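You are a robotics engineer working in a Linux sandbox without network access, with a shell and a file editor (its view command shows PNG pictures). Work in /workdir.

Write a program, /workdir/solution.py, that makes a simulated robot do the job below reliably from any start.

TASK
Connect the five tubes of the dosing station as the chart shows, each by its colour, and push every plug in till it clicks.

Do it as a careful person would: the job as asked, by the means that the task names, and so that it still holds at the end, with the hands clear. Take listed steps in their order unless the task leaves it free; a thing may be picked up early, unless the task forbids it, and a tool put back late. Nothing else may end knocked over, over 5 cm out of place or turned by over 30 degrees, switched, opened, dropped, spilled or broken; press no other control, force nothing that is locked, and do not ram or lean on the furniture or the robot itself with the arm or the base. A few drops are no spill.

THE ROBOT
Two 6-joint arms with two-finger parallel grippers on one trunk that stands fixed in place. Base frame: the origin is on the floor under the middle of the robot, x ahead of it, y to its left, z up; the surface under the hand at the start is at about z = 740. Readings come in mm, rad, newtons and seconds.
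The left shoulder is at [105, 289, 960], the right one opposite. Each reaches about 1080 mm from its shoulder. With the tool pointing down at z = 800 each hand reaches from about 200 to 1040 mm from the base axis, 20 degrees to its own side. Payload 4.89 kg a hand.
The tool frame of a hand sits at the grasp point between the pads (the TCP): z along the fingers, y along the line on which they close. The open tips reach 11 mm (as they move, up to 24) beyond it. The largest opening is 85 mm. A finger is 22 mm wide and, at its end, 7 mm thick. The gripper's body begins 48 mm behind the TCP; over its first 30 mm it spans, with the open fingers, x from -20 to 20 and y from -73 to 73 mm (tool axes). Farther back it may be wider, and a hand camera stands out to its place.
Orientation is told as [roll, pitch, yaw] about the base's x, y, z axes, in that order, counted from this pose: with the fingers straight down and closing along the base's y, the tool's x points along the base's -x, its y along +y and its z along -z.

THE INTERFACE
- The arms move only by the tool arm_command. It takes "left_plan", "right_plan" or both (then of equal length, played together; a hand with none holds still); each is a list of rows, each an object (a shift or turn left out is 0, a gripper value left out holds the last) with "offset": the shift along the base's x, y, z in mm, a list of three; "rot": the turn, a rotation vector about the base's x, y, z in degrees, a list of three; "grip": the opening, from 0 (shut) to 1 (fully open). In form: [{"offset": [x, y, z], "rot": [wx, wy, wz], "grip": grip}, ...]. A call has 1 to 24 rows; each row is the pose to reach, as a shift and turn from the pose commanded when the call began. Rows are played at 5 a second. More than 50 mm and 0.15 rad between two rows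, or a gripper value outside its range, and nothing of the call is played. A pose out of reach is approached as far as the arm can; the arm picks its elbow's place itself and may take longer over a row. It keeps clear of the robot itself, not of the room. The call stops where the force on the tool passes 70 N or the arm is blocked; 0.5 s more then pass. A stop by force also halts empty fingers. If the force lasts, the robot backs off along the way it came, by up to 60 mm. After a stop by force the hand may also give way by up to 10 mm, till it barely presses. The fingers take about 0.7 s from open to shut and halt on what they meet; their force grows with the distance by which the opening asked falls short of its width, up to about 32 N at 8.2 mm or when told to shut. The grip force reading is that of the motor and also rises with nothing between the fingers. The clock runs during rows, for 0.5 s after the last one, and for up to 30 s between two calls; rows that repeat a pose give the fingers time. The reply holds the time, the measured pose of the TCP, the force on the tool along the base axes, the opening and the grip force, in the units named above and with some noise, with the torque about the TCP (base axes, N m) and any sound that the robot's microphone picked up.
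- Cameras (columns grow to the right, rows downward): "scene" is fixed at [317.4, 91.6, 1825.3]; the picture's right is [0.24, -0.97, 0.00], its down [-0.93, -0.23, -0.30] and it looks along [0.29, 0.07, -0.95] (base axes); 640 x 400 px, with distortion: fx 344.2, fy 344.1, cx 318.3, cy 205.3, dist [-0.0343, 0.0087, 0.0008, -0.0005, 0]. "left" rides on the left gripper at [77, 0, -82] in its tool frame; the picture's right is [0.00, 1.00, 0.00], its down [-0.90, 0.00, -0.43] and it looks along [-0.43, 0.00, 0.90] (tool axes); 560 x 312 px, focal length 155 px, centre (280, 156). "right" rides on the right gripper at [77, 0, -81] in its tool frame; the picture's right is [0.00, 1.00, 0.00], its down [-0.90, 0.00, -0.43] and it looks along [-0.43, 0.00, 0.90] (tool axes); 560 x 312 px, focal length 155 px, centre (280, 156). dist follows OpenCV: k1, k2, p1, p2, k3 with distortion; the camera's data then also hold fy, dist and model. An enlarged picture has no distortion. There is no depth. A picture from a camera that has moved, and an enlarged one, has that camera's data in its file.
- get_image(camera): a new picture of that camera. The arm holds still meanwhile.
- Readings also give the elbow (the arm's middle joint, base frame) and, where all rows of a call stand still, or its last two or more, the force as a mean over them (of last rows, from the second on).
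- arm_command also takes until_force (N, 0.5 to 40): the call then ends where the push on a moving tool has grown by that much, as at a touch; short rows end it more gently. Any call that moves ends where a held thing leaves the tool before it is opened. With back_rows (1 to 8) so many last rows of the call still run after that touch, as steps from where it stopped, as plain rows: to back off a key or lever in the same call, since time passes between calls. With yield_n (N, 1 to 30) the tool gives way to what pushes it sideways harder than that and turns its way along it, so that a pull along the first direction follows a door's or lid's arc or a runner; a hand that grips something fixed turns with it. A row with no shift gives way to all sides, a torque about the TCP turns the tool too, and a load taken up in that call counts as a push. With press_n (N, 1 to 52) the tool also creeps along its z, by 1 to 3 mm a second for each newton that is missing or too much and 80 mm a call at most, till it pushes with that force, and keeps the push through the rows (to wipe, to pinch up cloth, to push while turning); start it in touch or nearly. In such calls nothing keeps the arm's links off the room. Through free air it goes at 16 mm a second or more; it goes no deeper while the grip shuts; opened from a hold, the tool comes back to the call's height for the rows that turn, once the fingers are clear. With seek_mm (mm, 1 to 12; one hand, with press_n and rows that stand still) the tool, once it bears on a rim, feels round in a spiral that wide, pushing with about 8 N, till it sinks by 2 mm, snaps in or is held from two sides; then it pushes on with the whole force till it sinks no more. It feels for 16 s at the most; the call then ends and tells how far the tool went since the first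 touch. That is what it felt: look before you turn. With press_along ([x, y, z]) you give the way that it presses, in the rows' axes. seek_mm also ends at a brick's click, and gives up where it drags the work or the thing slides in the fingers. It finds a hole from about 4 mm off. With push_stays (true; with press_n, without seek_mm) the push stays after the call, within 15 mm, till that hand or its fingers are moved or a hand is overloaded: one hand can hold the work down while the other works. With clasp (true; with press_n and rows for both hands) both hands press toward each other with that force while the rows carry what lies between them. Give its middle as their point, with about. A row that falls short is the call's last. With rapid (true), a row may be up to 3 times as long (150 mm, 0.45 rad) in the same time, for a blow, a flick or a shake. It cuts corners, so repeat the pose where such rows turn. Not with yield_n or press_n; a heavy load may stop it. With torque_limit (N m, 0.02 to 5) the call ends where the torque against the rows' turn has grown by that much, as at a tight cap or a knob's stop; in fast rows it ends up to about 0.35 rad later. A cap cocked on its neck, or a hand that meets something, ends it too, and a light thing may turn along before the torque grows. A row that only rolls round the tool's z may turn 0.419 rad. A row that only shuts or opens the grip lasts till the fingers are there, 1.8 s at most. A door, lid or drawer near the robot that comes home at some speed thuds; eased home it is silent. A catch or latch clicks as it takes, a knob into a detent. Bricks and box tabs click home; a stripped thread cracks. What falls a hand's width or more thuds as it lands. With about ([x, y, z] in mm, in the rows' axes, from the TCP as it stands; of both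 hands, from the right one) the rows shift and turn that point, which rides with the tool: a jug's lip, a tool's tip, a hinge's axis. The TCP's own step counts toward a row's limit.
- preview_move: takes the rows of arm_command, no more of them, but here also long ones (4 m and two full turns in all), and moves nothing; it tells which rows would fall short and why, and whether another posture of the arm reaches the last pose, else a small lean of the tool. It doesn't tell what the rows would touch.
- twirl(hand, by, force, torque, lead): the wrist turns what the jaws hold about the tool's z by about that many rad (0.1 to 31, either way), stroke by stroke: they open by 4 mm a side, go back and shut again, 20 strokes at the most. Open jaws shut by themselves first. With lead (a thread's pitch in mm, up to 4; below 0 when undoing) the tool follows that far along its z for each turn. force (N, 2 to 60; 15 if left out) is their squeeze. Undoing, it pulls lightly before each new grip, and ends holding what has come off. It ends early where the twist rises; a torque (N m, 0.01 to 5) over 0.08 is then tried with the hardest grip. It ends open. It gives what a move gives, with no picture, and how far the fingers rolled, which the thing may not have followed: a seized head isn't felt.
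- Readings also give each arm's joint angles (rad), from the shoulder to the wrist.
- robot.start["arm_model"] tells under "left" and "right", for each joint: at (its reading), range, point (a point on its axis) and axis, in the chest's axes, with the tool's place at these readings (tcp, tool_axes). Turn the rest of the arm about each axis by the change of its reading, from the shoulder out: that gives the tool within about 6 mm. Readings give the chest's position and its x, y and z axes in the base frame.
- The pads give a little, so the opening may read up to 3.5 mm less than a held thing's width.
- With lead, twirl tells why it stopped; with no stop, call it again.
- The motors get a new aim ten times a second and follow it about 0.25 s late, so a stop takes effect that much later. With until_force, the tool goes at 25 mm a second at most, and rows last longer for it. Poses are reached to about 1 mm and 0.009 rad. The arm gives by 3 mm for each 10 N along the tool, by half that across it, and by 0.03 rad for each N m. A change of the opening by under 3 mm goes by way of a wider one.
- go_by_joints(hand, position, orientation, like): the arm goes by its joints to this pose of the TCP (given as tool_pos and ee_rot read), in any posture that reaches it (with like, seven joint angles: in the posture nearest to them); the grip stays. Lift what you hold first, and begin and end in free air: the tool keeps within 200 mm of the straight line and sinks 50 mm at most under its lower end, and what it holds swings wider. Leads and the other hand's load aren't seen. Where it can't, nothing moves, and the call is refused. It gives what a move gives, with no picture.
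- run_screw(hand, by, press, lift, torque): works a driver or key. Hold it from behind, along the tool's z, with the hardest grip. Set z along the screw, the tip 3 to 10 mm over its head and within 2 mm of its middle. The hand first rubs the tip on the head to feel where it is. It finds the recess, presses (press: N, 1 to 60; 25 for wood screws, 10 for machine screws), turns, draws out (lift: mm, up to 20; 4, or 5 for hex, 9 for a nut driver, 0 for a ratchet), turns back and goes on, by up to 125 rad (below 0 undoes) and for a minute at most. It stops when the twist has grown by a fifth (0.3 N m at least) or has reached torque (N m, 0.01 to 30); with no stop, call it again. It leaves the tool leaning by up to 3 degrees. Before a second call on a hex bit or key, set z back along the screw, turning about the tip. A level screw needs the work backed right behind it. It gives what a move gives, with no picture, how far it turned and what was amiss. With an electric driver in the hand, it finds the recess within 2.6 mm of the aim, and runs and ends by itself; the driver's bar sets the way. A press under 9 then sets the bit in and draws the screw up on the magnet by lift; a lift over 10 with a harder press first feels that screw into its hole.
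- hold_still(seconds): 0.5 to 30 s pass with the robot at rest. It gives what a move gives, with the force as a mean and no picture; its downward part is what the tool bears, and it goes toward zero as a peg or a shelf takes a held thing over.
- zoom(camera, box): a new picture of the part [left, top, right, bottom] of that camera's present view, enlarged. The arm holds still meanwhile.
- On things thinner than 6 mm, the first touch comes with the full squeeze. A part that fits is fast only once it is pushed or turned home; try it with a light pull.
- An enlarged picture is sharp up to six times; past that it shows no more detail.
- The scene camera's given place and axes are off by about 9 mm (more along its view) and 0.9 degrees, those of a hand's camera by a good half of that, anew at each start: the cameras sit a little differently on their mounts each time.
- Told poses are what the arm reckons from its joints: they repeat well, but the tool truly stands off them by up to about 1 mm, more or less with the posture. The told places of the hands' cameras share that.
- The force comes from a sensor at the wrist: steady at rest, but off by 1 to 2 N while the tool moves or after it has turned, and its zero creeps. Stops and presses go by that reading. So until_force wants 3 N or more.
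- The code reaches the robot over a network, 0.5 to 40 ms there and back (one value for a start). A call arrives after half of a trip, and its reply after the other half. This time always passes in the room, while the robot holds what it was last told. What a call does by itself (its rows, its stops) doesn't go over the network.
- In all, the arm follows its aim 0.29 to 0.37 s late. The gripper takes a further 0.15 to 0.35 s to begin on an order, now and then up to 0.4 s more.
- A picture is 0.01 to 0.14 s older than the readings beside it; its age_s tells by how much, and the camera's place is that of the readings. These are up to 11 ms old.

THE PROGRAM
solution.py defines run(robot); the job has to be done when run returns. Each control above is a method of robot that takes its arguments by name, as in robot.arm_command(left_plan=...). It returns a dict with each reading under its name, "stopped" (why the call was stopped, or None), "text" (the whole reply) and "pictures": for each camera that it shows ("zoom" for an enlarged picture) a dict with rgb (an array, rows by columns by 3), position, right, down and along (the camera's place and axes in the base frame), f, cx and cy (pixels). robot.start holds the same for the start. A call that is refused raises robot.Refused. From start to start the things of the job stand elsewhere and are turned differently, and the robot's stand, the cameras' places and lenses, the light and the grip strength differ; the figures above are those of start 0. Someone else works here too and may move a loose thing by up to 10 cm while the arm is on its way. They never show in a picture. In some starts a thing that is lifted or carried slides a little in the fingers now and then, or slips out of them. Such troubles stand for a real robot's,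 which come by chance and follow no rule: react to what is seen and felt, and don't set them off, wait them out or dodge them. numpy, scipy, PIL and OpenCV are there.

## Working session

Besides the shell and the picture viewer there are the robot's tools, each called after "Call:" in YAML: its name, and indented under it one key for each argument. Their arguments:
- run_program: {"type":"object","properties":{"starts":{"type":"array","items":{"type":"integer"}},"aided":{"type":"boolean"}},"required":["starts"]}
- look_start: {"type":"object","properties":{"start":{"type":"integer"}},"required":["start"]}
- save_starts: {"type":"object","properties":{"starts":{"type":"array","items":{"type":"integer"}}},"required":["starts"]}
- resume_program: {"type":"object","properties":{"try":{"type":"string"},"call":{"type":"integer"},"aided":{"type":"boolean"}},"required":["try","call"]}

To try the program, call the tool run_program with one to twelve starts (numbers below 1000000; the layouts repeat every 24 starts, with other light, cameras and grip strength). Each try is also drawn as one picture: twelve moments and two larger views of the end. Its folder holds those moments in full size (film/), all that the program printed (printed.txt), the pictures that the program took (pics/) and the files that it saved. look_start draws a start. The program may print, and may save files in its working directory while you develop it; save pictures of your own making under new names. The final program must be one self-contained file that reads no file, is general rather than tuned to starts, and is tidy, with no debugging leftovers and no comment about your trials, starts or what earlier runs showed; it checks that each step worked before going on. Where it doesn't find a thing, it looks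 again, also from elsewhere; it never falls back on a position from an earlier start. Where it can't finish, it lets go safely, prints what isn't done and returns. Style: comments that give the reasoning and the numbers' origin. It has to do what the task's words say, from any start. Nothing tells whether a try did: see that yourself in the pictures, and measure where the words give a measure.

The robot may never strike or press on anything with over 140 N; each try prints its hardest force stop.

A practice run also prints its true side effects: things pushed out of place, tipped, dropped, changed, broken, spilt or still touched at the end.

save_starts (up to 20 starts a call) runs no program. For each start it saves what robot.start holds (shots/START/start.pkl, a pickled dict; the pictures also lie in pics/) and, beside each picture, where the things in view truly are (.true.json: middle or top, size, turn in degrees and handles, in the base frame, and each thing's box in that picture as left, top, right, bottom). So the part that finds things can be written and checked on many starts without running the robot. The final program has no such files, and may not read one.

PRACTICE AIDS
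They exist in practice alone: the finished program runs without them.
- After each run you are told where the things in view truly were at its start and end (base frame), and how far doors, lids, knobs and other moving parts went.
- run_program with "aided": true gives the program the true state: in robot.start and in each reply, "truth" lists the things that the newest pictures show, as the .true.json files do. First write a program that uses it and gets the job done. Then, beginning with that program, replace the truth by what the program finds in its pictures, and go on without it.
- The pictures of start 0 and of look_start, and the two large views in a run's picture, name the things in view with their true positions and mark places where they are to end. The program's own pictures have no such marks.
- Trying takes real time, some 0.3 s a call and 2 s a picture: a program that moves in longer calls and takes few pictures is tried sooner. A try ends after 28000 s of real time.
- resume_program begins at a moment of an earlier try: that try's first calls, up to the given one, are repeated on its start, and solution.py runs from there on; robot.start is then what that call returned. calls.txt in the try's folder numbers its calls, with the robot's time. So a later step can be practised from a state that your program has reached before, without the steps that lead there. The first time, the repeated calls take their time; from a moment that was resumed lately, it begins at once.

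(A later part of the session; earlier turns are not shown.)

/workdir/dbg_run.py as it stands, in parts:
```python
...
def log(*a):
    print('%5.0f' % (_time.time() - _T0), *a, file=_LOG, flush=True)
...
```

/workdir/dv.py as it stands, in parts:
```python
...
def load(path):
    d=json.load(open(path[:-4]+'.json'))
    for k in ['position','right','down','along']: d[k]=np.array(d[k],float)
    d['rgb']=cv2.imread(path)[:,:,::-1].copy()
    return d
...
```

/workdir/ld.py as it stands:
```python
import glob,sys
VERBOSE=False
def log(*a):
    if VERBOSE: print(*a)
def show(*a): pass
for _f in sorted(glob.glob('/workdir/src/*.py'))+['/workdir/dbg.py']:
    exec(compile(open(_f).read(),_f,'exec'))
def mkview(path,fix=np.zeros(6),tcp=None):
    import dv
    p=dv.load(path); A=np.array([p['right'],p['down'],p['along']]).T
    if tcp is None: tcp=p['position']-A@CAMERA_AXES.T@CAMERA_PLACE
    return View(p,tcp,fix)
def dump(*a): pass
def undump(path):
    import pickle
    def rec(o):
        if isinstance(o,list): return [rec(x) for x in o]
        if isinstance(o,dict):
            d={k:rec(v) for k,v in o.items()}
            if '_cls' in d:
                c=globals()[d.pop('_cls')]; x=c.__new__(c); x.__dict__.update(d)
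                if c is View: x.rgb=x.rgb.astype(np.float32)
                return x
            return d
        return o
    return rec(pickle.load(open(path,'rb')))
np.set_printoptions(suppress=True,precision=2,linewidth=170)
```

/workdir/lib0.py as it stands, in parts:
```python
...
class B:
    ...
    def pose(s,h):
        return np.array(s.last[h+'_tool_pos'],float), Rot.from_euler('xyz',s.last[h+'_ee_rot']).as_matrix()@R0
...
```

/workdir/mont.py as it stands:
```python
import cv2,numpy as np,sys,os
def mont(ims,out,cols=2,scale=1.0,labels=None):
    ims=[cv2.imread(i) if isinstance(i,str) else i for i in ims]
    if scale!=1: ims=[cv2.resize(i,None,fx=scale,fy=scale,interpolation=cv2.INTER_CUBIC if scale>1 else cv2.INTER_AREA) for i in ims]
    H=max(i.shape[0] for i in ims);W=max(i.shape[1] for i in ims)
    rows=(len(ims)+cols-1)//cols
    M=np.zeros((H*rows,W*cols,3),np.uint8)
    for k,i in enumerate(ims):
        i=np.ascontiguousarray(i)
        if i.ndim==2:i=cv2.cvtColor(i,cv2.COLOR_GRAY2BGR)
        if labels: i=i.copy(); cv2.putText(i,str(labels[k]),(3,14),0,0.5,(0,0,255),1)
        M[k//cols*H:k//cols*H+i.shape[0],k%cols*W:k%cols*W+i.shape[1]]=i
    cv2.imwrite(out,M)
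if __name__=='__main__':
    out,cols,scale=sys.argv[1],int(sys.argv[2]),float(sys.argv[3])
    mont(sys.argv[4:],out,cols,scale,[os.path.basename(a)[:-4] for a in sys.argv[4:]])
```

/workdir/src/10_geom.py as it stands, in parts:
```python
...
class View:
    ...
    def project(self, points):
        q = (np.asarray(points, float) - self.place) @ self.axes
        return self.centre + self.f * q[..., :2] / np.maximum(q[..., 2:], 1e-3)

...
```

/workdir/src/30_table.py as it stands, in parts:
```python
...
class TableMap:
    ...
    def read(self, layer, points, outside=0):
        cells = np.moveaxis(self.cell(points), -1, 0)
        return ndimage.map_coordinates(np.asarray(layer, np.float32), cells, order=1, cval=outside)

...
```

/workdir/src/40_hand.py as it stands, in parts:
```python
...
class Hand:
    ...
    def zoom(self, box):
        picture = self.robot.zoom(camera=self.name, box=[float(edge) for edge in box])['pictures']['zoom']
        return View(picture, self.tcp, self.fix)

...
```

```bash
cd /workdir
for s in 10 3 5 22; do echo == $s; grep -E "CHOICE|TROUBLE|sought|grip failed" runs/009_start$s/log.txt | sed -E 's/Plug\(colour=([0-9]), middle=array\(\[([^]]*)\]\), yaw=np.float64\(([-0-9]*)[^)]*\).*socket=None\)/c\1 [\2] \3/; s/ +/ /g' | cut -c1-140; done
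```

```text
== 10
 102 CHOICE -104 left c0 [646.77, 474.86, 748.1 ] 91 [647.03 465.03 767.17 91.5 17. 0. ] DEV can OUT
 169 CHOICE -581 left c0 [630.27, 175.36, 748.1 ] -54 [626.01 181.22 766.55 -54. 10. 0. ] DEV pump IN
 245 CHOICE -82 left c0 [653.27, -13.64, 748.1 ] -81 [649.56 -6.46 768.79 -81. 10. 7. ] FEED DEV
 325 CHOICE -990 left c0 [593.77, 340.86, 748.1 ] 105 [595.65 333.85 766.55 105. 10. 0. ] DEV pump OUT
 392 CHOICE -63 left c2 [ 612.77, -216.64, 748.1 ] -79 [ 611.45 -209.51 766.55 -79.5 10. 0. ] GUM can OUT
 435 sought, depth 13.31699266096216
 449 CHOICE -961 left c2 [534.77, 62.86, 748.1 ] 82 [533.83 55.67 766.55 82.5 10. 0. ] GUM pump IN
 524 CHOICE 47 left c2 [ 537.27, -194.64, 748.1 ] -90 [ 537.27 -187.39 766.55 -90. 10. 0. ] GUM pump OUT
 578 CHOICE -881 left c2 [494.77, 186.36, 748.1 ] 100 [496.09 179.23 766.55 100.5 10. 0. ] FEED GUM
 648 CHOICE 123 left c1 [474.27, 329.36, 748.1 ] 90 [474.27 322.1 766.55 90. 10. 0. ] WATER can OUT
 731 TROUBLE the plug did not click
 754 CHOICE -114 left c1 [653.27, 227.36, 748.1 ] 7 [646.08 226.41 766.55 7.5 10. 0. ] WATER can OUT
 859 TROUBLE the plug did not click
 884 CHOICE -123 left c1 [660.27, 224.36, 748.1 ] 9 [653.11 223.22 766.55 9. 10. 0. ] WATER can OUT
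 962 TROUBLE the plug did not click
 991 CHOICE -123 left c1 [660.27, 228.86, 748.1 ] 9 [653.11 227.72 766.55 9. 10. 0. ] WATER can OUT
 1046 sought, depth 10.670630707604346
 1464 TROUBLE the plug did not click
 1483 CHOICE -120 left c1 [657.77, 224.36, 748.1 ] 4 [650.54 223.79 766.55 4.5 10. 0. ] WATER can OUT
 1544 TROUBLE the plug did not click
 1570 CHOICE -82 left c1 [628.27, 217.36, 748.1 ] 0 [621.02 217.36 766.55 -0. 10. 0. ] WATER can OUT
 1637 TROUBLE the plug did not click
== 3
 103 CHOICE -28 left c2 [603.22, 179.77, 748.1 ] 76 [601.53 172.72 766.55 76.5 10. 0. ] FEED GUM
 175 CHOICE -990 left c2 [ 505.22, -196.73, 748.1 ] -90 [ 505.22 -189.48 766.55 -90. 10. 0. ] GUM pump OUT
 249 CHOICE -6 left c2 [ 643.72, -186.73, 748.1 ] -96 [ 644.48 -179.52 766.55 -96. 10. 0. ] GUM can OUT
 327 CHOICE -397 left c2 [672.72, 110.77, 748.1 ] 73 [668.11 104.13 768.79 73.5 10. -7. ] GUM pump IN
 414 CHOICE -95 left c0 [654.22, 408.77, 748.1 ] 93 [652.09 400.97 768.79 93. 10. -7. ] DEV can OUT
 473 CHOICE -990 left c0 [601.72, 188.27, 748.1 ] -79 [600.4 195.4 766.55 -79.5 10. 0. ] DEV pump IN
 537 CHOICE 38 left c0 [540.22, 26.77, 748.1 ] -94 [540.79 34. 766.55 -94.5 10. 0. ] FEED DEV
 590 CHOICE -990 left c0 [511.72, 391.77, 748.1 ] 109 [514.15 384.93 766.55 109.5 10. 0. ] DEV pump OUT
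 650 CHOICE 109 left c1 [490.22, -83.73, 748.1 ] -90 [490.22 -76.48 766.55 -90. 10. 0. ] FEED RINSE
 725 CHOICE -990 left c1 [465.72, 301.27, 748.1 ] 120 [469.35 294.99 766.55 120. 10. 0. ] WATER can OUT
 809 TROUBLE the plug did not click
 830 CHOICE -990 left c1 [651.22, 230.77, 748.1 ] 12 [644.13 229.26 766.55 12. 10. 0. ] WATER can OUT
 923 TROUBLE the plug did not click
 952 CHOICE -990 left c1 [653.72, 232.27, 748.1 ] 12 [646.63 230.76 766.55 12. 10. 0. ] WATER can OUT
 988 TROUBLE the plug is not seen between the fingers
 1017 CHOICE -978 left c1 [628.72, 240.77, 748.1 ] 27 [622.26 237.48 766.55 27. 10. 0. ] WATER can OUT
 1107 TROUBLE the plug did not click
 1132 CHOICE -990 left c1 [643.72, 248.77, 748.1 ] 24 [637.1 245.82 766.55 24. 10. 0. ] WATER can OUT
 1198 TROUBLE the plug did not click
== 5
 101 CHOICE -134 left c2 [ 683.77, -196.76, 748.1 ] -81 [ 680.05 -189.58 768.79 -81. 10. 7. ] GUM can OUT
 166 CHOICE -990 left c2 [603.77, 75.24, 748.1 ] 82 [602.82 68.05 766.55 82.5 10. 0. ] GUM pump IN
 235 CHOICE -116 left c0 [659.27, 97.24, 748.1 ] -85 [658.7 104.47 766.55 -85.5 10. 0. ] FEED DEV
 301 CHOICE -807 left c0 [609.27, 413.74, 748.1 ] 78 [607.76 406.64 766.55 78. 10. 0. ] DEV pump OUT
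 382 CHOICE -112 left c2 [ 726.77, -250.76, 748.1 ] -3 [ 714.19 -250.1 767.4 -3. 24. 0. ] GUM pump OUT
 387 TROUBLE the plug is not where it was
 395 CHOICE -109 left c2 [ 726.77, -250.76, 748.1 ] -4 [ 714.21 -249.78 767.4 -4.5 24. 0. ] GUM pump OUT
 399 TROUBLE the plug is not where it was
 407 CHOICE -112 left c2 [ 726.77, -250.76, 748.1 ] -3 [ 714.19 -250.1 767.4 -3. 24. 0. ] GUM pump OUT
 413 TROUBLE the plug is not where it was
 422 CHOICE -112 left c2 [ 726.77, -250.76, 748.1 ] -3 [ 714.19 -250.1 767.4 -3. 24. 0. ] GUM pump OUT
 426 TROUBLE the plug is not where it was
 435 CHOICE -109 left c2 [ 726.77, -250.76, 748.1 ] -4 [ 714.21 -249.78 767.4 -4.5 24. 0. ] GUM pump OUT
 440 TROUBLE the plug is not where it was
 448 CHOICE -109 left c2 [ 726.77, -250.76, 748.1 ] -4 [ 714.21 -249.78 767.4 -4.5 24. 0. ] GUM pump OUT
 452 TROUBLE the plug is not where it was
 460 CHOICE -114 left c2 [ 726.27, -250.76, 748.1 ] -3 [ 713.69 -250.1 767.4 -3. 24. 0. ] GUM pump OUT
 466 TROUBLE the plug is not where it was
 474 CHOICE -114 left c2 [ 726.27, -250.76, 748.1 ] -3 [ 713.69 -250.1 767.4 -3. 24. 0. ] GUM pump OUT
 479 TROUBLE the plug is not where it was
 488 CHOICE -109 left c2 [ 726.77, -251.26, 748.1 ] -4 [ 714.21 -250.28 767.4 -4.5 24. 0. ] GUM pump OUT
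 493 TROUBLE the plug is not where it was
 502 CHOICE -112 left c2 [ 726.77, -250.76, 748.1 ] -3 [ 714.19 -250.1 767.4 -3. 24. 0. ] GUM pump OUT
 506 TROUBLE the plug is not where it was
== 22
 105 CHOICE -43 left c0 [626.15, 470.02, 748.1 ] 85 [623.01 462.57 768.79 85.5 10. -7. ] DEV can OUT
 173 CHOICE -33 left c2 [ 573.15, -145.48, 748.1 ] -88 [ 572.96 -138.23 766.55 -88.5 10. 0. ] GUM can OUT
 238 CHOICE -990 left c0 [579.15, 217.52, 748.1 ] -81 [578.01 224.69 766.55 -81. 10. 0. ] DEV pump IN
 304 sought, depth 15.398920115157738
 327 CHOICE -519 left c2 [540.65, 133.02, 748.1 ] 78 [539.14 125.93 766.55 78. 10. 0. ] GUM pump IN
 342 grip failed 12.120946455745635 25.6
 345 TROUBLE the fingers met something else
 358 CHOICE -522 left c2 [540.65, 134.02, 748.1 ] 78 [539.14 126.93 766.55 78. 10. 0. ] GUM pump IN
 371 grip failed 12.410843411393985 25.6
 373 TROUBLE the fingers met something else
 387 CHOICE -480 left c2 [540.65, 134.02, 748.1 ] 78 [539.14 126.93 766.55 78. 10. 0. ] GUM pump IN
 399 grip failed 12.140207635082582 25.6
 401 TROUBLE the fingers met something else
 414 CHOICE -438 left c2 [540.65, 133.52, 748.1 ] 79 [539.33 126.39 766.55 79.5 10. 0. ] GUM pump IN
 428 grip failed 11.243764941472044 25.6
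 431 TROUBLE the fingers met something else
 443 CHOICE -555 left c2 [540.65, 134.02, 748.1 ] 78 [539.14 126.93 766.55 78. 10. 0. ] GUM pump IN
 455 grip failed 12.283196408475778 25.6
 457 TROUBLE the fingers met something else
 470 CHOICE -555 left c2 [540.65, 134.02, 748.1 ] 78 [539.14 126.93 766.55 78. 10. 0. ] GUM pump IN
 483 grip failed 11.6703988386099 25.6
 486 TROUBLE the fingers met something else
 498 CHOICE -497 left c2 [540.65, 134.02, 748.1 ] 78 [539.14 126.93 766.55 78. 10. 0. ] GUM pump IN
 511 grip failed 12.00999783571251 25.6
 514 TROUBLE the fingers met something else
 527 CHOICE -501 left c2 [540.15, 134.02, 748.1 ] 78 [538.64 126.93 766.55 78. 10. 0. ] GUM pump IN
 538 grip failed 12.260148223387558 25.6
 540 TROUBLE the fingers met something else
 555 CHOICE -449 left c2 [539.65, 134.52, 748.1 ] 79 [538.33 127.39 766.55 79.5 10. 0. ] GUM pump IN
 566 grip failed 10.66697887555477 25.6
 568 TROUBLE the fingers met something else
 580 CHOICE -495 left c2 [540.15, 134.52, 748.1 ] 79 [538.83 127.39 766.55 79.5 10. 0. ] GUM pump IN
 591 grip failed 12.310756124387405 25.6
 594 TROUBLE the fingers met something else
 605 CHOICE -597 left c2 [541.15, 134.02, 748.1 ] 76 [539.45 126.97 766.55 76.5 10. 0. ] GUM pump IN
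 616 grip failed 12.123202314262986 25.6
 619 TROUBLE the fingers met something else
```

```bash
cd /workdir && python mont.py v/a.png 2 0.75 $(ls runs/009_start3/*map.jpg | head -12)
```

```text
(no output)
```

View /workdir/v/a.png

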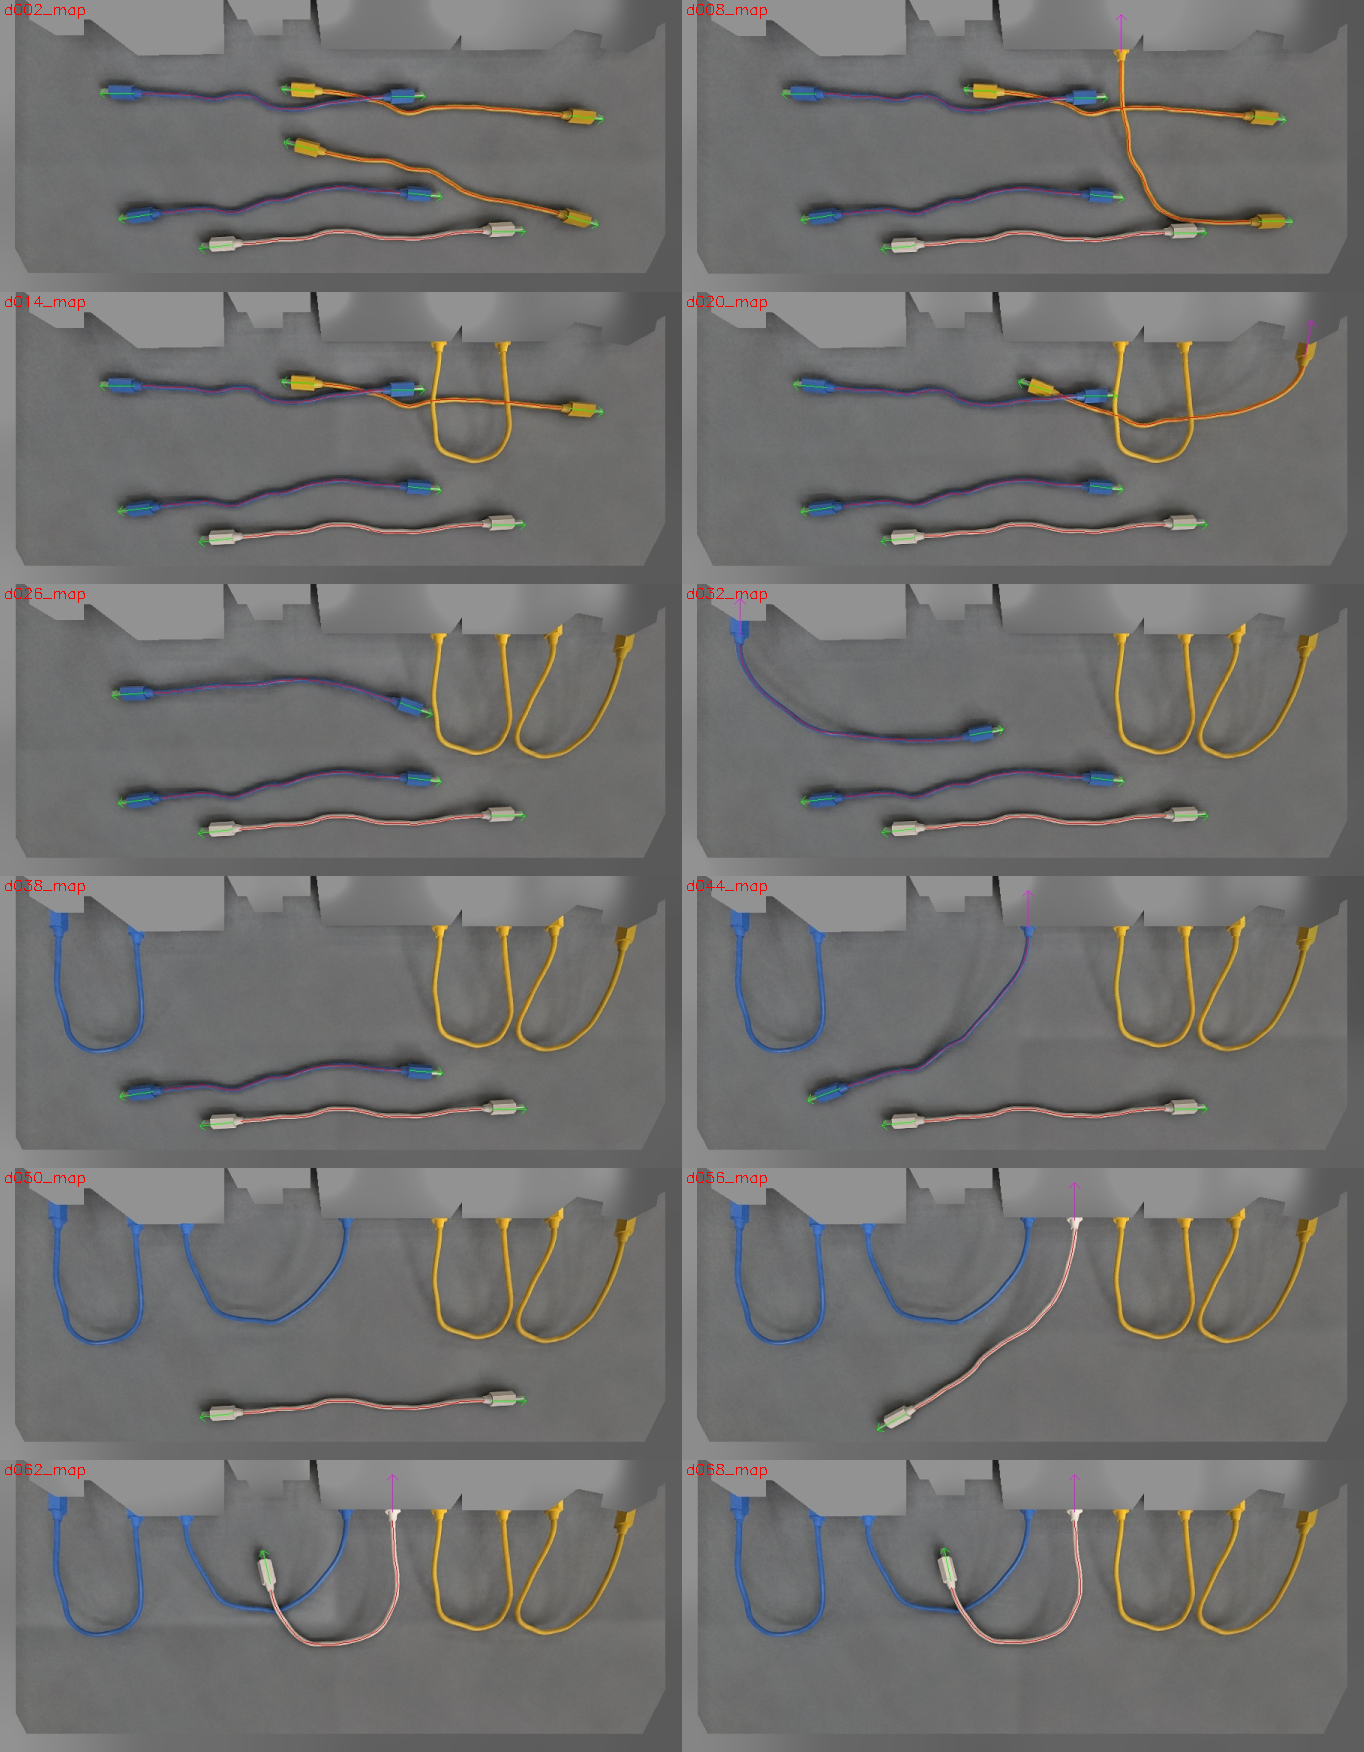

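```bash
cd /workdir && cat > lg.sh <<'E'
#!/bin/bash
# lg.sh dir from to
awk -v a=$2 -v b=$3 '$1>=a && $1<=b' $1/log.txt | sed -E 's/np.float64\(([-0-9]*\.[0-9])[^)]*\)/\1/g; s/([0-9]\.[0-9]{2})[0-9]+/\1/g; s/array//g; s/, socket=None//; s/Plug\(colour=/(c/; s/middle=//; s/until_force/uf/; s/ +/ /g; s/\[ /[/g' | cut -c1-${4:-170}
E
chmod +x lg.sh; ./lg.sh runs/009_start3 725 812; echo; ./lg.sh runs/009_start3 690 712
```

```text
 725 picture d056_map
 725 CHOICE -990 left (c1, ([465.72, 301.27, 748.1 ]), yaw=120.0, pitch=0.0, roll=0.0, score=np.float32(0.88)) [469.35 294.99 766.55 120. 10. 0. ] WATER can OUT
 729 left 19 rows {} t 451.6 [479.5 277.8 875. 120.1 9.8 0.2] F [-3.8 -0.9 3.6] w 25.9 
 730 seen (c1, ([468.11, 299.9 , 748.41]), yaw=118.7, pitch=0.2, roll=-0.0, score=0.97)
 730 picture d057_far
 731 left 2 rows {} t 452.8 [475.3 286.5 815.4 118.6 10.1 0.1] F [-4.2 -0.7 4.2] w 25.9 
 732 seen (c1, ([468.13, 300.05, 747.88]), yaw=118.2, pitch=0.5, roll=0.4, score=0.91)
 732 picture d058_near
 732 left 1 rows {} t 453.8 [473.8 290.3 788.7 118.2 9.9 0. ] F [-3.4 -1.2 3.3] w 26.4 
 734 left 6 rows {'uf': 8} t 455.6 [470.9 293.1 766.7 118.2 9.9 0. ] F [0.1 0. -0.1] w 25.9 
 735 left 2 rows {} t 457.1 [471. 293.1 766.6 118.2 9.9 0. ] F [0.1 0. -0.3] w 18.9 
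 770 left 19 rows {'uf': 9} t 471.1 [669.6 225.9 808.3 0.2 9.5 -0.3] F [3.5 1.2 -3.5] w 18.9 
 771 held (c1, ([-2.78, -0.14, 21.58]), yaw=-179.9, pitch=19.0, roll=179.4, score=0.65)
 771 picture d059_aim
 771 hole off [-0.25 0.25 0. ]
 771 roll 0 room -15.00
 774 left 2 rows {} t 472.4 [685.3 224.5 809.6 -0. 19. 0.3] F [3.8 2.1 -3.1] w 18.9 
 775 held (c1, ([0.56, 0.21, 22.74]), yaw=-179.1, pitch=38.3, roll=-175.4, score=0.55)
 775 picture d060_aim
 775 roll 0 room -15.00
 779 left 3 rows {} t 473.9 [693.7 225.1 808.3 0. 38.2 -0.1] F [3.5 2.9 -1.9] w 18.9 
 779 aside [0. -0.21 0.01] depth -3.86
 786 left 12 rows {'uf': 8} t 477.0 [703.2 224.5 810.7 0. 38.5 -0.1] F [-0.9 0.5 2.7] w 18.9 stopped in row 12 (left hand): the force on the tool changed by as much as wa
 786 depth 5.72
 792 left 11 rows {'uf': 16} t 479.9 [709.5 224.4 810.8 -0.1 38.3 -0.1] F [-13.8 0.4 5.1] w 18.9 
 792 depth 11.97
 795 left 5 rows {'uf': 16} t 481.5 [711.7 224.4 809.3 -0.1 37.7 -0.1] F [-21. 0.7 1.7] w 18.9 
 795 depth 13.96
 798 left 3 rows {'uf': 16} t 482.7 [713. 224. 808.3 -0.1 37.4 -0.1] F [-22.8 1.1 -1.3] w 18.4 
 798 depth 15.17
 809 left 21 rows {'uf': 12} t 487.6 [680.9 224.5 809.9 0. 38.3 -0.1] F [0.3 0.3 -0.5] w 18.4 
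 809 TROUBLE the plug did not click

 692 left 15 rows {'uf': 9} t 431.1 [669.6 71.7 806.8 0.1 10.4 -0.1] F [-3.5 -1.1 3.5] w 18.9 
 693 held (c1, ([-1.26, 0.08, 20.15]), yaw=-179.6, pitch=21.0, roll=-179.2, score=0.74)
 693 picture d053_aim
 693 hole off [0.2 -0.05 0. ]
 693 roll 0 room -15.00
 696 left 2 rows {} t 432.4 [686.4 71.3 807.9 0.1 21.3 0. ] F [-4.2 0.4 3.9] w 18.9 
 697 held (c1, ([-4.42, 0.09, 19.19]), yaw=-179.6, pitch=9.9, roll=-179.3, score=0.60)
 697 picture d054_aim
 697 roll 0 room -15.00
 700 left 2 rows {} t 433.7 [699.7 71.5 808.4 0. 9.8 0.2] F [-3.2 -0.5 2.8] w 18.9 
 700 aside [-0. -0.03 -0.15] depth -3.72
 708 left 12 rows {'uf': 8} t 436.8 [709.9 71.5 808.8 0. 9.9 0.2] F [-3.3 0.5 2.5] w 18.9 
 708 depth 6.51
```

```bash
cd /workdir && d=runs/009_start3; python mont.py v/a.png 2 1 $d/d053_aim.jpg $d/d054_aim.jpg $d/d059_aim.jpg $d/d060_aim.jpg; grep -h " held " runs/009*/log.txt | sed -E 's/.*colour=([0-9]).*array\(\[([^]]*)\].*pitch=np.float64\(([-0-9]*\.[0-9]).*roll=np.float64\(([-0-9]*).*score=(....).*/c\1 \2 p\3 r\4 s\5/; s/ +/ /g' | paste - - - - | head -32; ./lg.sh runs/009_start3 112 160
```

```text
c0 -4. , 0.2 , 20.59 p17.3 r178 s0.66	c0 -4.06, 0.12, 20.81 p17.1 r178 s0.74	c0 -2.89, -0.04, 22.57 p10.3 r-160 s0.74	c0 -3.07, -0.07, 22.85 p10.3 r-160 s0.76
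c0 -3.43, 0.42, 23.2 p10.6 r157 s0.81	c0 -3.63, 0.39, 23.46 p10.5 r156 s0.84	c0 -4.19, 0.2 , 19.26 p10.3 r178 s0.75	c0 -4.53, 0.21, 19.46 p9.8 r178 s0.81
c2 -3.54, 0.14, 18.3 p10.5 r178 s0.78	c2 -3.67, 0.15, 18.27 p10.3 r178 s0.8,	 435 left 3 rows {'press_n': 16, 'seek_mm': 4, 'press_along': [0.9999619230641713, 0.008726535498373935, 0.0]} t 270.5 [ 718. -215.6 809. 0.1 8.9 0.6] F [-1.1 -0.6 0.3] w 18.9 stopped in row 3 (left hand): it sank and bears again, or is held from two sides; the commanded pose is now the measured one snap	c2 -7.64, 0.15, 19.36 p9.1 r-153 s0.93
c2 -8.34, 0.16, 19.88 p8.5 r148 s0.97	c2 -3.31, 0.08, 19.3 p9.0 r178 s0.86	c2 -3.1 , 0.15, 19.1 p9.3 r179 s0.80	c2 -0.42, 0.23, 24.56 p10.3 r160 s0.76
c2 -0.31, 0.22, 24.31 p10.4 r-139 s0.67	c1 -3.35, 0.16, 22.05 p19.8 r178 s0.65	c1 -0.4 , 0.31, 25.72 p39.9 r176 s0.62	c1 -2.58, 0.24, 21.63 p21.6 r122 s0.57
c1 1.9 , 0.33, 20.79 p44.2 r-148 s0.66	c1 -3.09, 0.12, 22.37 p24.1 r179 s0.58	c1 -0.35, 0.16, 24.88 p37.4 r-179 s0.45	c1 -2.24, 0.14, 21.01 p19.8 r177 s0.57
c1 1.15, 0.17, 22.02 p33.0 r177 s0.48	 1046 left 3 rows {'press_n': 16, 'seek_mm': 4, 'press_along': [1.0, 0.0, 0.0]} t 613.9 [711.4 223.7 816.6 0.1 33.4 0. ] F [-1.4 -0.1 -0.1] w 18.9 stopped in row 3 (left hand): it sank and bears again, or is held from two sides; the commanded pose is now the measured one 	c1 1.22, 0.13, 21.17 p33.3 r179 s0.52	c1 -0.69, 0.15, 28.08 p43.0 r174 s0.62
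c1 -2.59, 0.17, 20.59 p26.3 r179 s0.55	c1 -0.22, 0.14, 25.11 p44.9 r173 s0.65	c0 -3.75, 0.08, 21.74 p9.9 r-164 s0.81	c0 -3.82, -0.02, 21.85 p9.8 r-165 s0.79
c2 -4.36, 0.13, 18.48 p10.1 r179 s0.84	c2 -5. , 0.14, 19.15 p9.5 r179 s0.82	c0 -3.9 , 0.07, 18.39 p9.7 r179 s0.75	c0 -3.9 , 0.1 , 18.45 p10.1 r179 s0.79
 304 left 3 rows {'press_n': 16, 'seek_mm': 4, 'press_along': [0.9999998030258548, -0.0006276529706659394, 0.0]} t 191.5 [668.7 429.9 809.3 -0. 7.6 -0.2] F [-2.4 0.5 0. ] w 18.8 stopped in row 3 (left hand): it sank and bears again, or is held from two sides; the commanded pose is now the measured one snap	c2 -3.02, 0.04, 18.35 p10.2 r179 s0.82	c2 -3.17, 0.03, 18.56 p10.3 r179 s0.85	c2 -3.7 , 0.06, 18.9 p9.9 r179 s0.91
c2 -3.66, -0. , 18.83 p9.8 r179 s0.82	c2 -4.16, 0.01, 18.77 p10.1 r179 s0.82	c2 -4.02, -0.01, 18.63 p10.1 r179 s0.82	c2 -8.59, -0.11, 19.1 p-2.4 r148 s0.95
c2 -8.49, -0.08, 18.85 p-2.6 r148 s0.96	c0 -3.69, -0.11, 21.89 p10.6 r-165 s0.79	c0 -3.59, -0.18, 21.77 p10.5 r-165 s0.77	c0 -4.84, 0.02, 18.26 p9.7 r179 s0.74
c0 -4.9 , 0. , 18.28 p9.6 r179 s0.79	c0 -4.34, -0. , 18.41 p10.0 r179 s0.82	c0 -4.72, 0.01, 18.78 p9.7 r179 s0.84	c0 -4.32, 0.03, 19.38 p10.0 r179 s0.82
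c0 -4.38, 0.04, 19.44 p9.9 r179 s0.87	c1 -1.26, 0.08, 20.15 p21.0 r-179 s0.74	c1 -4.42, 0.09, 19.19 p9.9 r-179 s0.60	c1 -2.78, -0.14, 21.58 p19.0 r179 s0.65
c1 0.56, 0.21, 22.74 p38.3 r-175 s0.55	c1 2.43, 0.06, 20.29 p31.5 r-178 s0.63	c1 -0.52, 0.09, 26.77 p42.5 r-179 s0.61	c1 2.16, 0. , 19.53 p29.9 r-173 s0.47
c1 1.24, 0. , 25.25 p45.0 r-173 s0.62	c1 2.26, 0.03, 19.64 p31.4 r-172 s0.50	c1 0.57, 0.04, 24.8 p41.9 r-172 s0.57	c2 -3.49, -0.11, 23.06 p10.2 r-143 s0.90
c2 -3.36, -0.14, 22.78 p10.1 r156 s0.89	c2 -4.15, -0.36, 18.53 p10.4 r-179 s0.86	c2 -4.52, -0.36, 18.79 p9.9 r179 s0.82	c0 -3.61, -0.37, 18.91 p11.1 r-179 s0.81
c0 -3.71, -0.33, 19. p11.0 r-179 s0.85	c0 -3.65, -0.35, 18.14 p10.4 r179 s0.70	c0 -4.24, -0.37, 18.57 p9.8 r179 s0.81	
 112 seen (c2, ([602.28, 177.95, 748.39]), yaw=75.3, pitch=0.3, roll=0.0, score=0.96)
 112 picture d003_far
 112 left 2 rows {} t 78.8 [598.1 161.7 816.2 75.5 9.8 -0.3] F [-3.5 0.2 3.2] w 25.9 
 113 seen (c2, ([602.16, 177.58, 748.83]), yaw=75.3, pitch=0.1, roll=-0.0, score=0.98)
 113 picture d004_near
 114 left 1 rows {} t 79.8 [599.1 167.1 788.1 75.4 9.9 0.2] F [-3.1 0. 3.3] w 25.9 
 115 left 6 rows {'uf': 8} t 81.6 [600.5 171.6 766.2 75.5 10.4 0.1] F [-0.8 0.5 0.7] w 25.9 
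 117 left 2 rows {} t 83.2 [600.5 171.5 766.1 75.5 10.4 0.1] F [-0.5 0.7 0.7] w 18.9 
 141 left 14 rows {'uf': 9} t 95.7 [669. 15.5 807.5 0. 10.1 0. ] F [3.4 0.2 -3.4] w 18.9 
 142 held (c2, ([-3.02, 0.04, 18.35]), yaw=179.8, pitch=10.2, roll=179.9, score=0.82)
 142 picture d005_aim
 142 hole off [1.04 -0.2 0. ]
 142 roll 0 room -15.00
 144 left 3 rows {} t 97.2 [689. 15.2 807.5 -0.1 10.1 0. ] F [3.2 0. -3. ] w 18.9 
 145 held (c2, ([-3.17, 0.03, 18.56]), yaw=179.7, pitch=10.3, roll=179.8, score=0.85)
 145 picture d006_aim
 145 hole off [-0.19 0.2 0. ]
 145 roll 0 room -15.00
 147 left 2 rows {} t 98.5 [700.5 15.5 807.8 -0. 10.6 -0.2] F [3.6 0.5 -3.7] w 18.9 
 147 aside [-0. -0.13 -0.27] depth -4.02
 153 left 13 rows {'uf': 8} t 101.7 [711.4 15.2 808.1 -0. 10.5 -0.1] F [-3.2 0.8 1.1] w 18.9 
 153 depth 6.84
 159 left 10 rows {'uf': 16} t 104.3 [718.7 15.3 808.2 0.1 10.2 -0.1] F [-9.5 2.1 1.2] w 18.9 snap
 159 depth 14.05
 160 left 2 rows {} t 105.4 [718.8 15.4 808.2 -0. 10.2 -0.1] F [-6. 0.1 -1.5] w 18.9 
```

View /workdir/v/a.png

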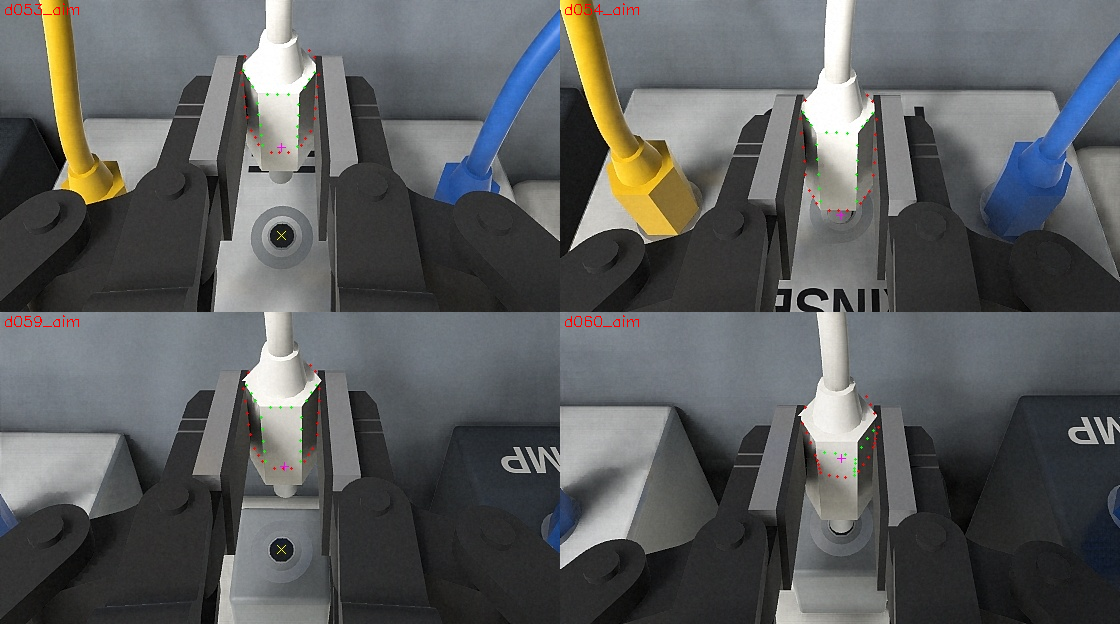

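```bash
cd /workdir && python - <<'E'
from ld import *
from mont import mont
ims=[]
for n in ['013','019']:
    st,V,se=undump(f'runs/009_start3/d{n}_survey.pkl')
    ims.append(cv2.resize(V[2].rgb[0:200,200:560].astype(np.uint8)[:,:,::-1],None,fx=1.8,fy=1.8,interpolation=cv2.INTER_CUBIC))
import glob
for f in ['d023_aim','d015_far']: ims.append(cv2.imread(f'runs/009_start3/{f}.jpg'))
mont(ims,'v/a.png',2,1)
E
./lg.sh runs/009_start3 327 400 | grep rows; ls runs/009_start3/film
```

```text
 334 left 14 rows {} t 206.1 [649.7 89.8 876.1 73.6 9.9 -6.7] F [-2.4 0.2 4. ] w 26.4 
 336 left 2 rows {} t 207.2 [657.8 96.9 817.7 69.6 9.9 -7. ] F [-2.5 0.5 3.6] w 26.4 
 338 left 1 rows {} t 208.2 [662.6 99.5 791.1 69.6 9.9 -7. ] F [-3.2 0.3 3.4] w 26.4 
 342 left 6 rows {'uf': 8} t 210.0 [666.2 102.9 770.4 69.7 9.8 -7. ] F [-1.7 -1.6 4. ] w 26.9 
 346 left 2 rows {} t 211.9 [666.2 103. 770.1 69.7 9.9 -6.9] F [-1.2 0.6 5.3] w 16.3 
 380 left 14 rows {'uf': 9} t 226.6 [668.7 -121.3 810.5 0.1 9.5 -0.2] F [3.1 -0.1 -2.9] w 16.3 
 384 left 2 rows {} t 227.8 [686.5 -122.2 809.2 0.1 -2.9 -0.1] F [3. -0.5 -4.1] w 16.3 
 388 left 2 rows {} t 229.3 [699.2 -121. 809.4 0.1 -2.1 0.2] F [2.7 -0.6 -4.7] w 16.3 
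 393 left 12 rows {'uf': 8} t 232.3 [708.9 -122.1 808.5 0.4 -2.3 0.1] F [-2.7 -1.8 -1.2] w 16.3 
 398 left 10 rows {'uf': 16} t 234.9 [715.3 -121.9 808.5 0.4 -2.8 0.2] F [-11.6 1.1 0.7] w 16.3 
 400 left 4 rows {'uf': 16} t 236.4 [719.8 -121.8 808.4 0.3 -2.8 0.2] F [-11.6 -1.5 -1.5] w 16.3 snap
00_0s.png
01_26s.png
02_53s.png
03_78s.png
04_107s.png
05_166s.png
06_227s.png
07_290s.png
08_374s.png
09_439s.png
10_554s.png
11_670s.png
```

View /workdir/v/a.png

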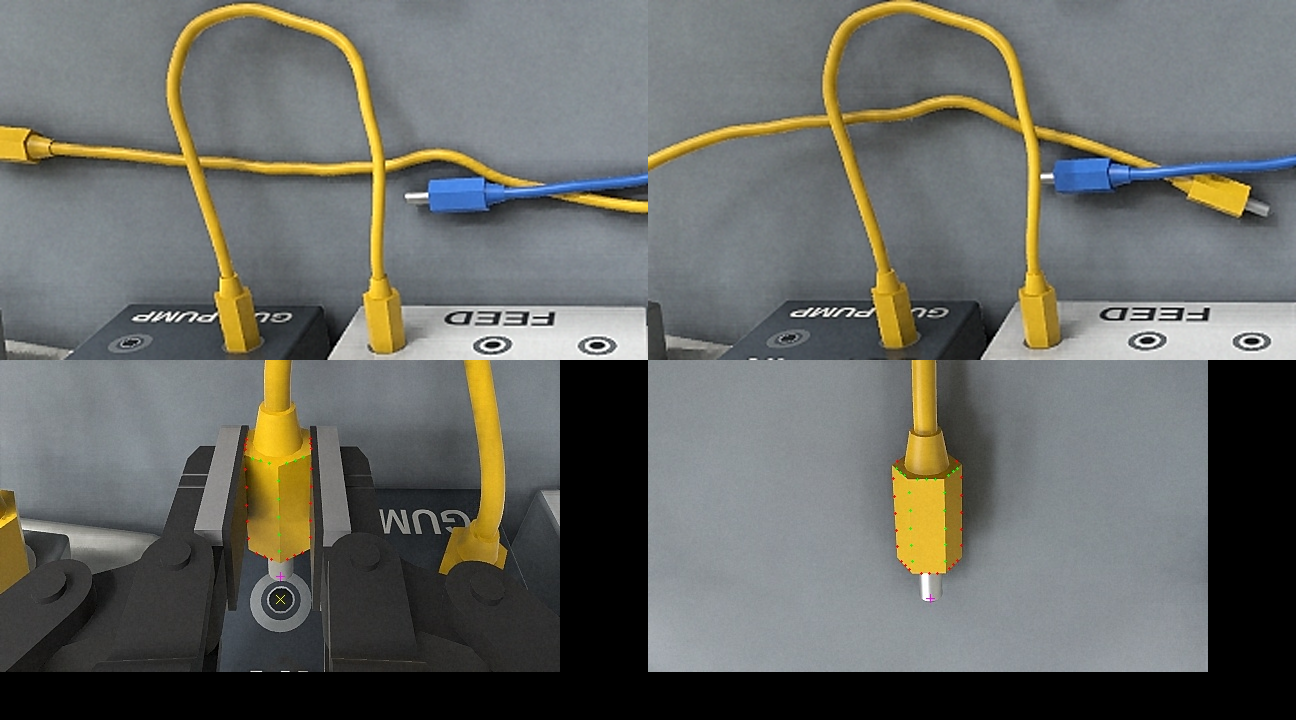

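```bash
cd /workdir && cat > mk_held.py <<'E'
# collects in-hand views: (run, name, colour, view)
from ld import *
import re,pickle,sys,os
out=[]
for d in sys.argv[2:]:
    L=open(d+'/log.txt').read().splitlines(); fix={}
    Z=sorted(glob.glob(d+'/pics/*zoom.png')); small=np.array([cv2.resize(cv2.imread(z),(56,31),interpolation=cv2.INTER_AREA) for z in Z],float)
    for l in L:
        m=re.search(r'calibrated (\w+) \d \[([^]]*)\] \[([^]]*)\]',l)
        if m: fix[m[1]]=np.r_[np.radians(np.array(m[2].split(),float)),np.array(m[3].split(),float)[:3]]
        m=re.search(r' (left|right) \d+ rows.* t [0-9.]+ \[([^]]*)\].* w ([0-9.]+)',l)
        if m: hand=m[1]; pose=np.array(m[2].split(),float); w=float(m[3])
        m=re.search(r'CHOICE.*colour=(\d)',l)
        if m: col=int(m[1])
        if 'seen' in l and 'Plug' in l: tilt=pose[4]
        m=re.search(r'picture (d\d+_(aim|badheld))',l)
        if m:
            im=cv2.resize(cv2.imread(f'{d}/{m[1]}.jpg'),(56,31),interpolation=cv2.INTER_AREA)
            z=Z[np.argmin(np.abs(small-im).mean((1,2,3)))]
            out.append((d[5:]+'/'+m[1],col,z,fix[hand],pose[:3],w,tilt,d))
pickle.dump(out,open(sys.argv[1],'wb')); print(len(out))
E
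python mk_held.py held.pkl runs/009_start*; python - <<'E'
from ld import *
import pickle
from mont import mont
H=pickle.load(open('held.pkl','rb')); ims=[];lab=[]
for n,c,z,fix,tcp,w,tilt,d in H:
    if c==1 and len(ims)<8 or (c!=1 and n[-8:] in ('d011_aim','d017_aim') ):
        v=mkview(z,fix,tcp); u=v.project(v.tcp+v.tool@[0,0,19]).astype(int)
        ims.append(cv2.resize(v.rgb[max(u[1]-100,0):u[1]+100,u[0]-70:u[0]+70].astype(np.uint8)[:,:,::-1],None,fx=1.6,fy=1.6,interpolation=cv2.INTER_CUBIC)); lab.append(n[9:]+' %.1f'%w)
mont(ims,'v/a.png',6,1,lab)
E
```

```text
69
```

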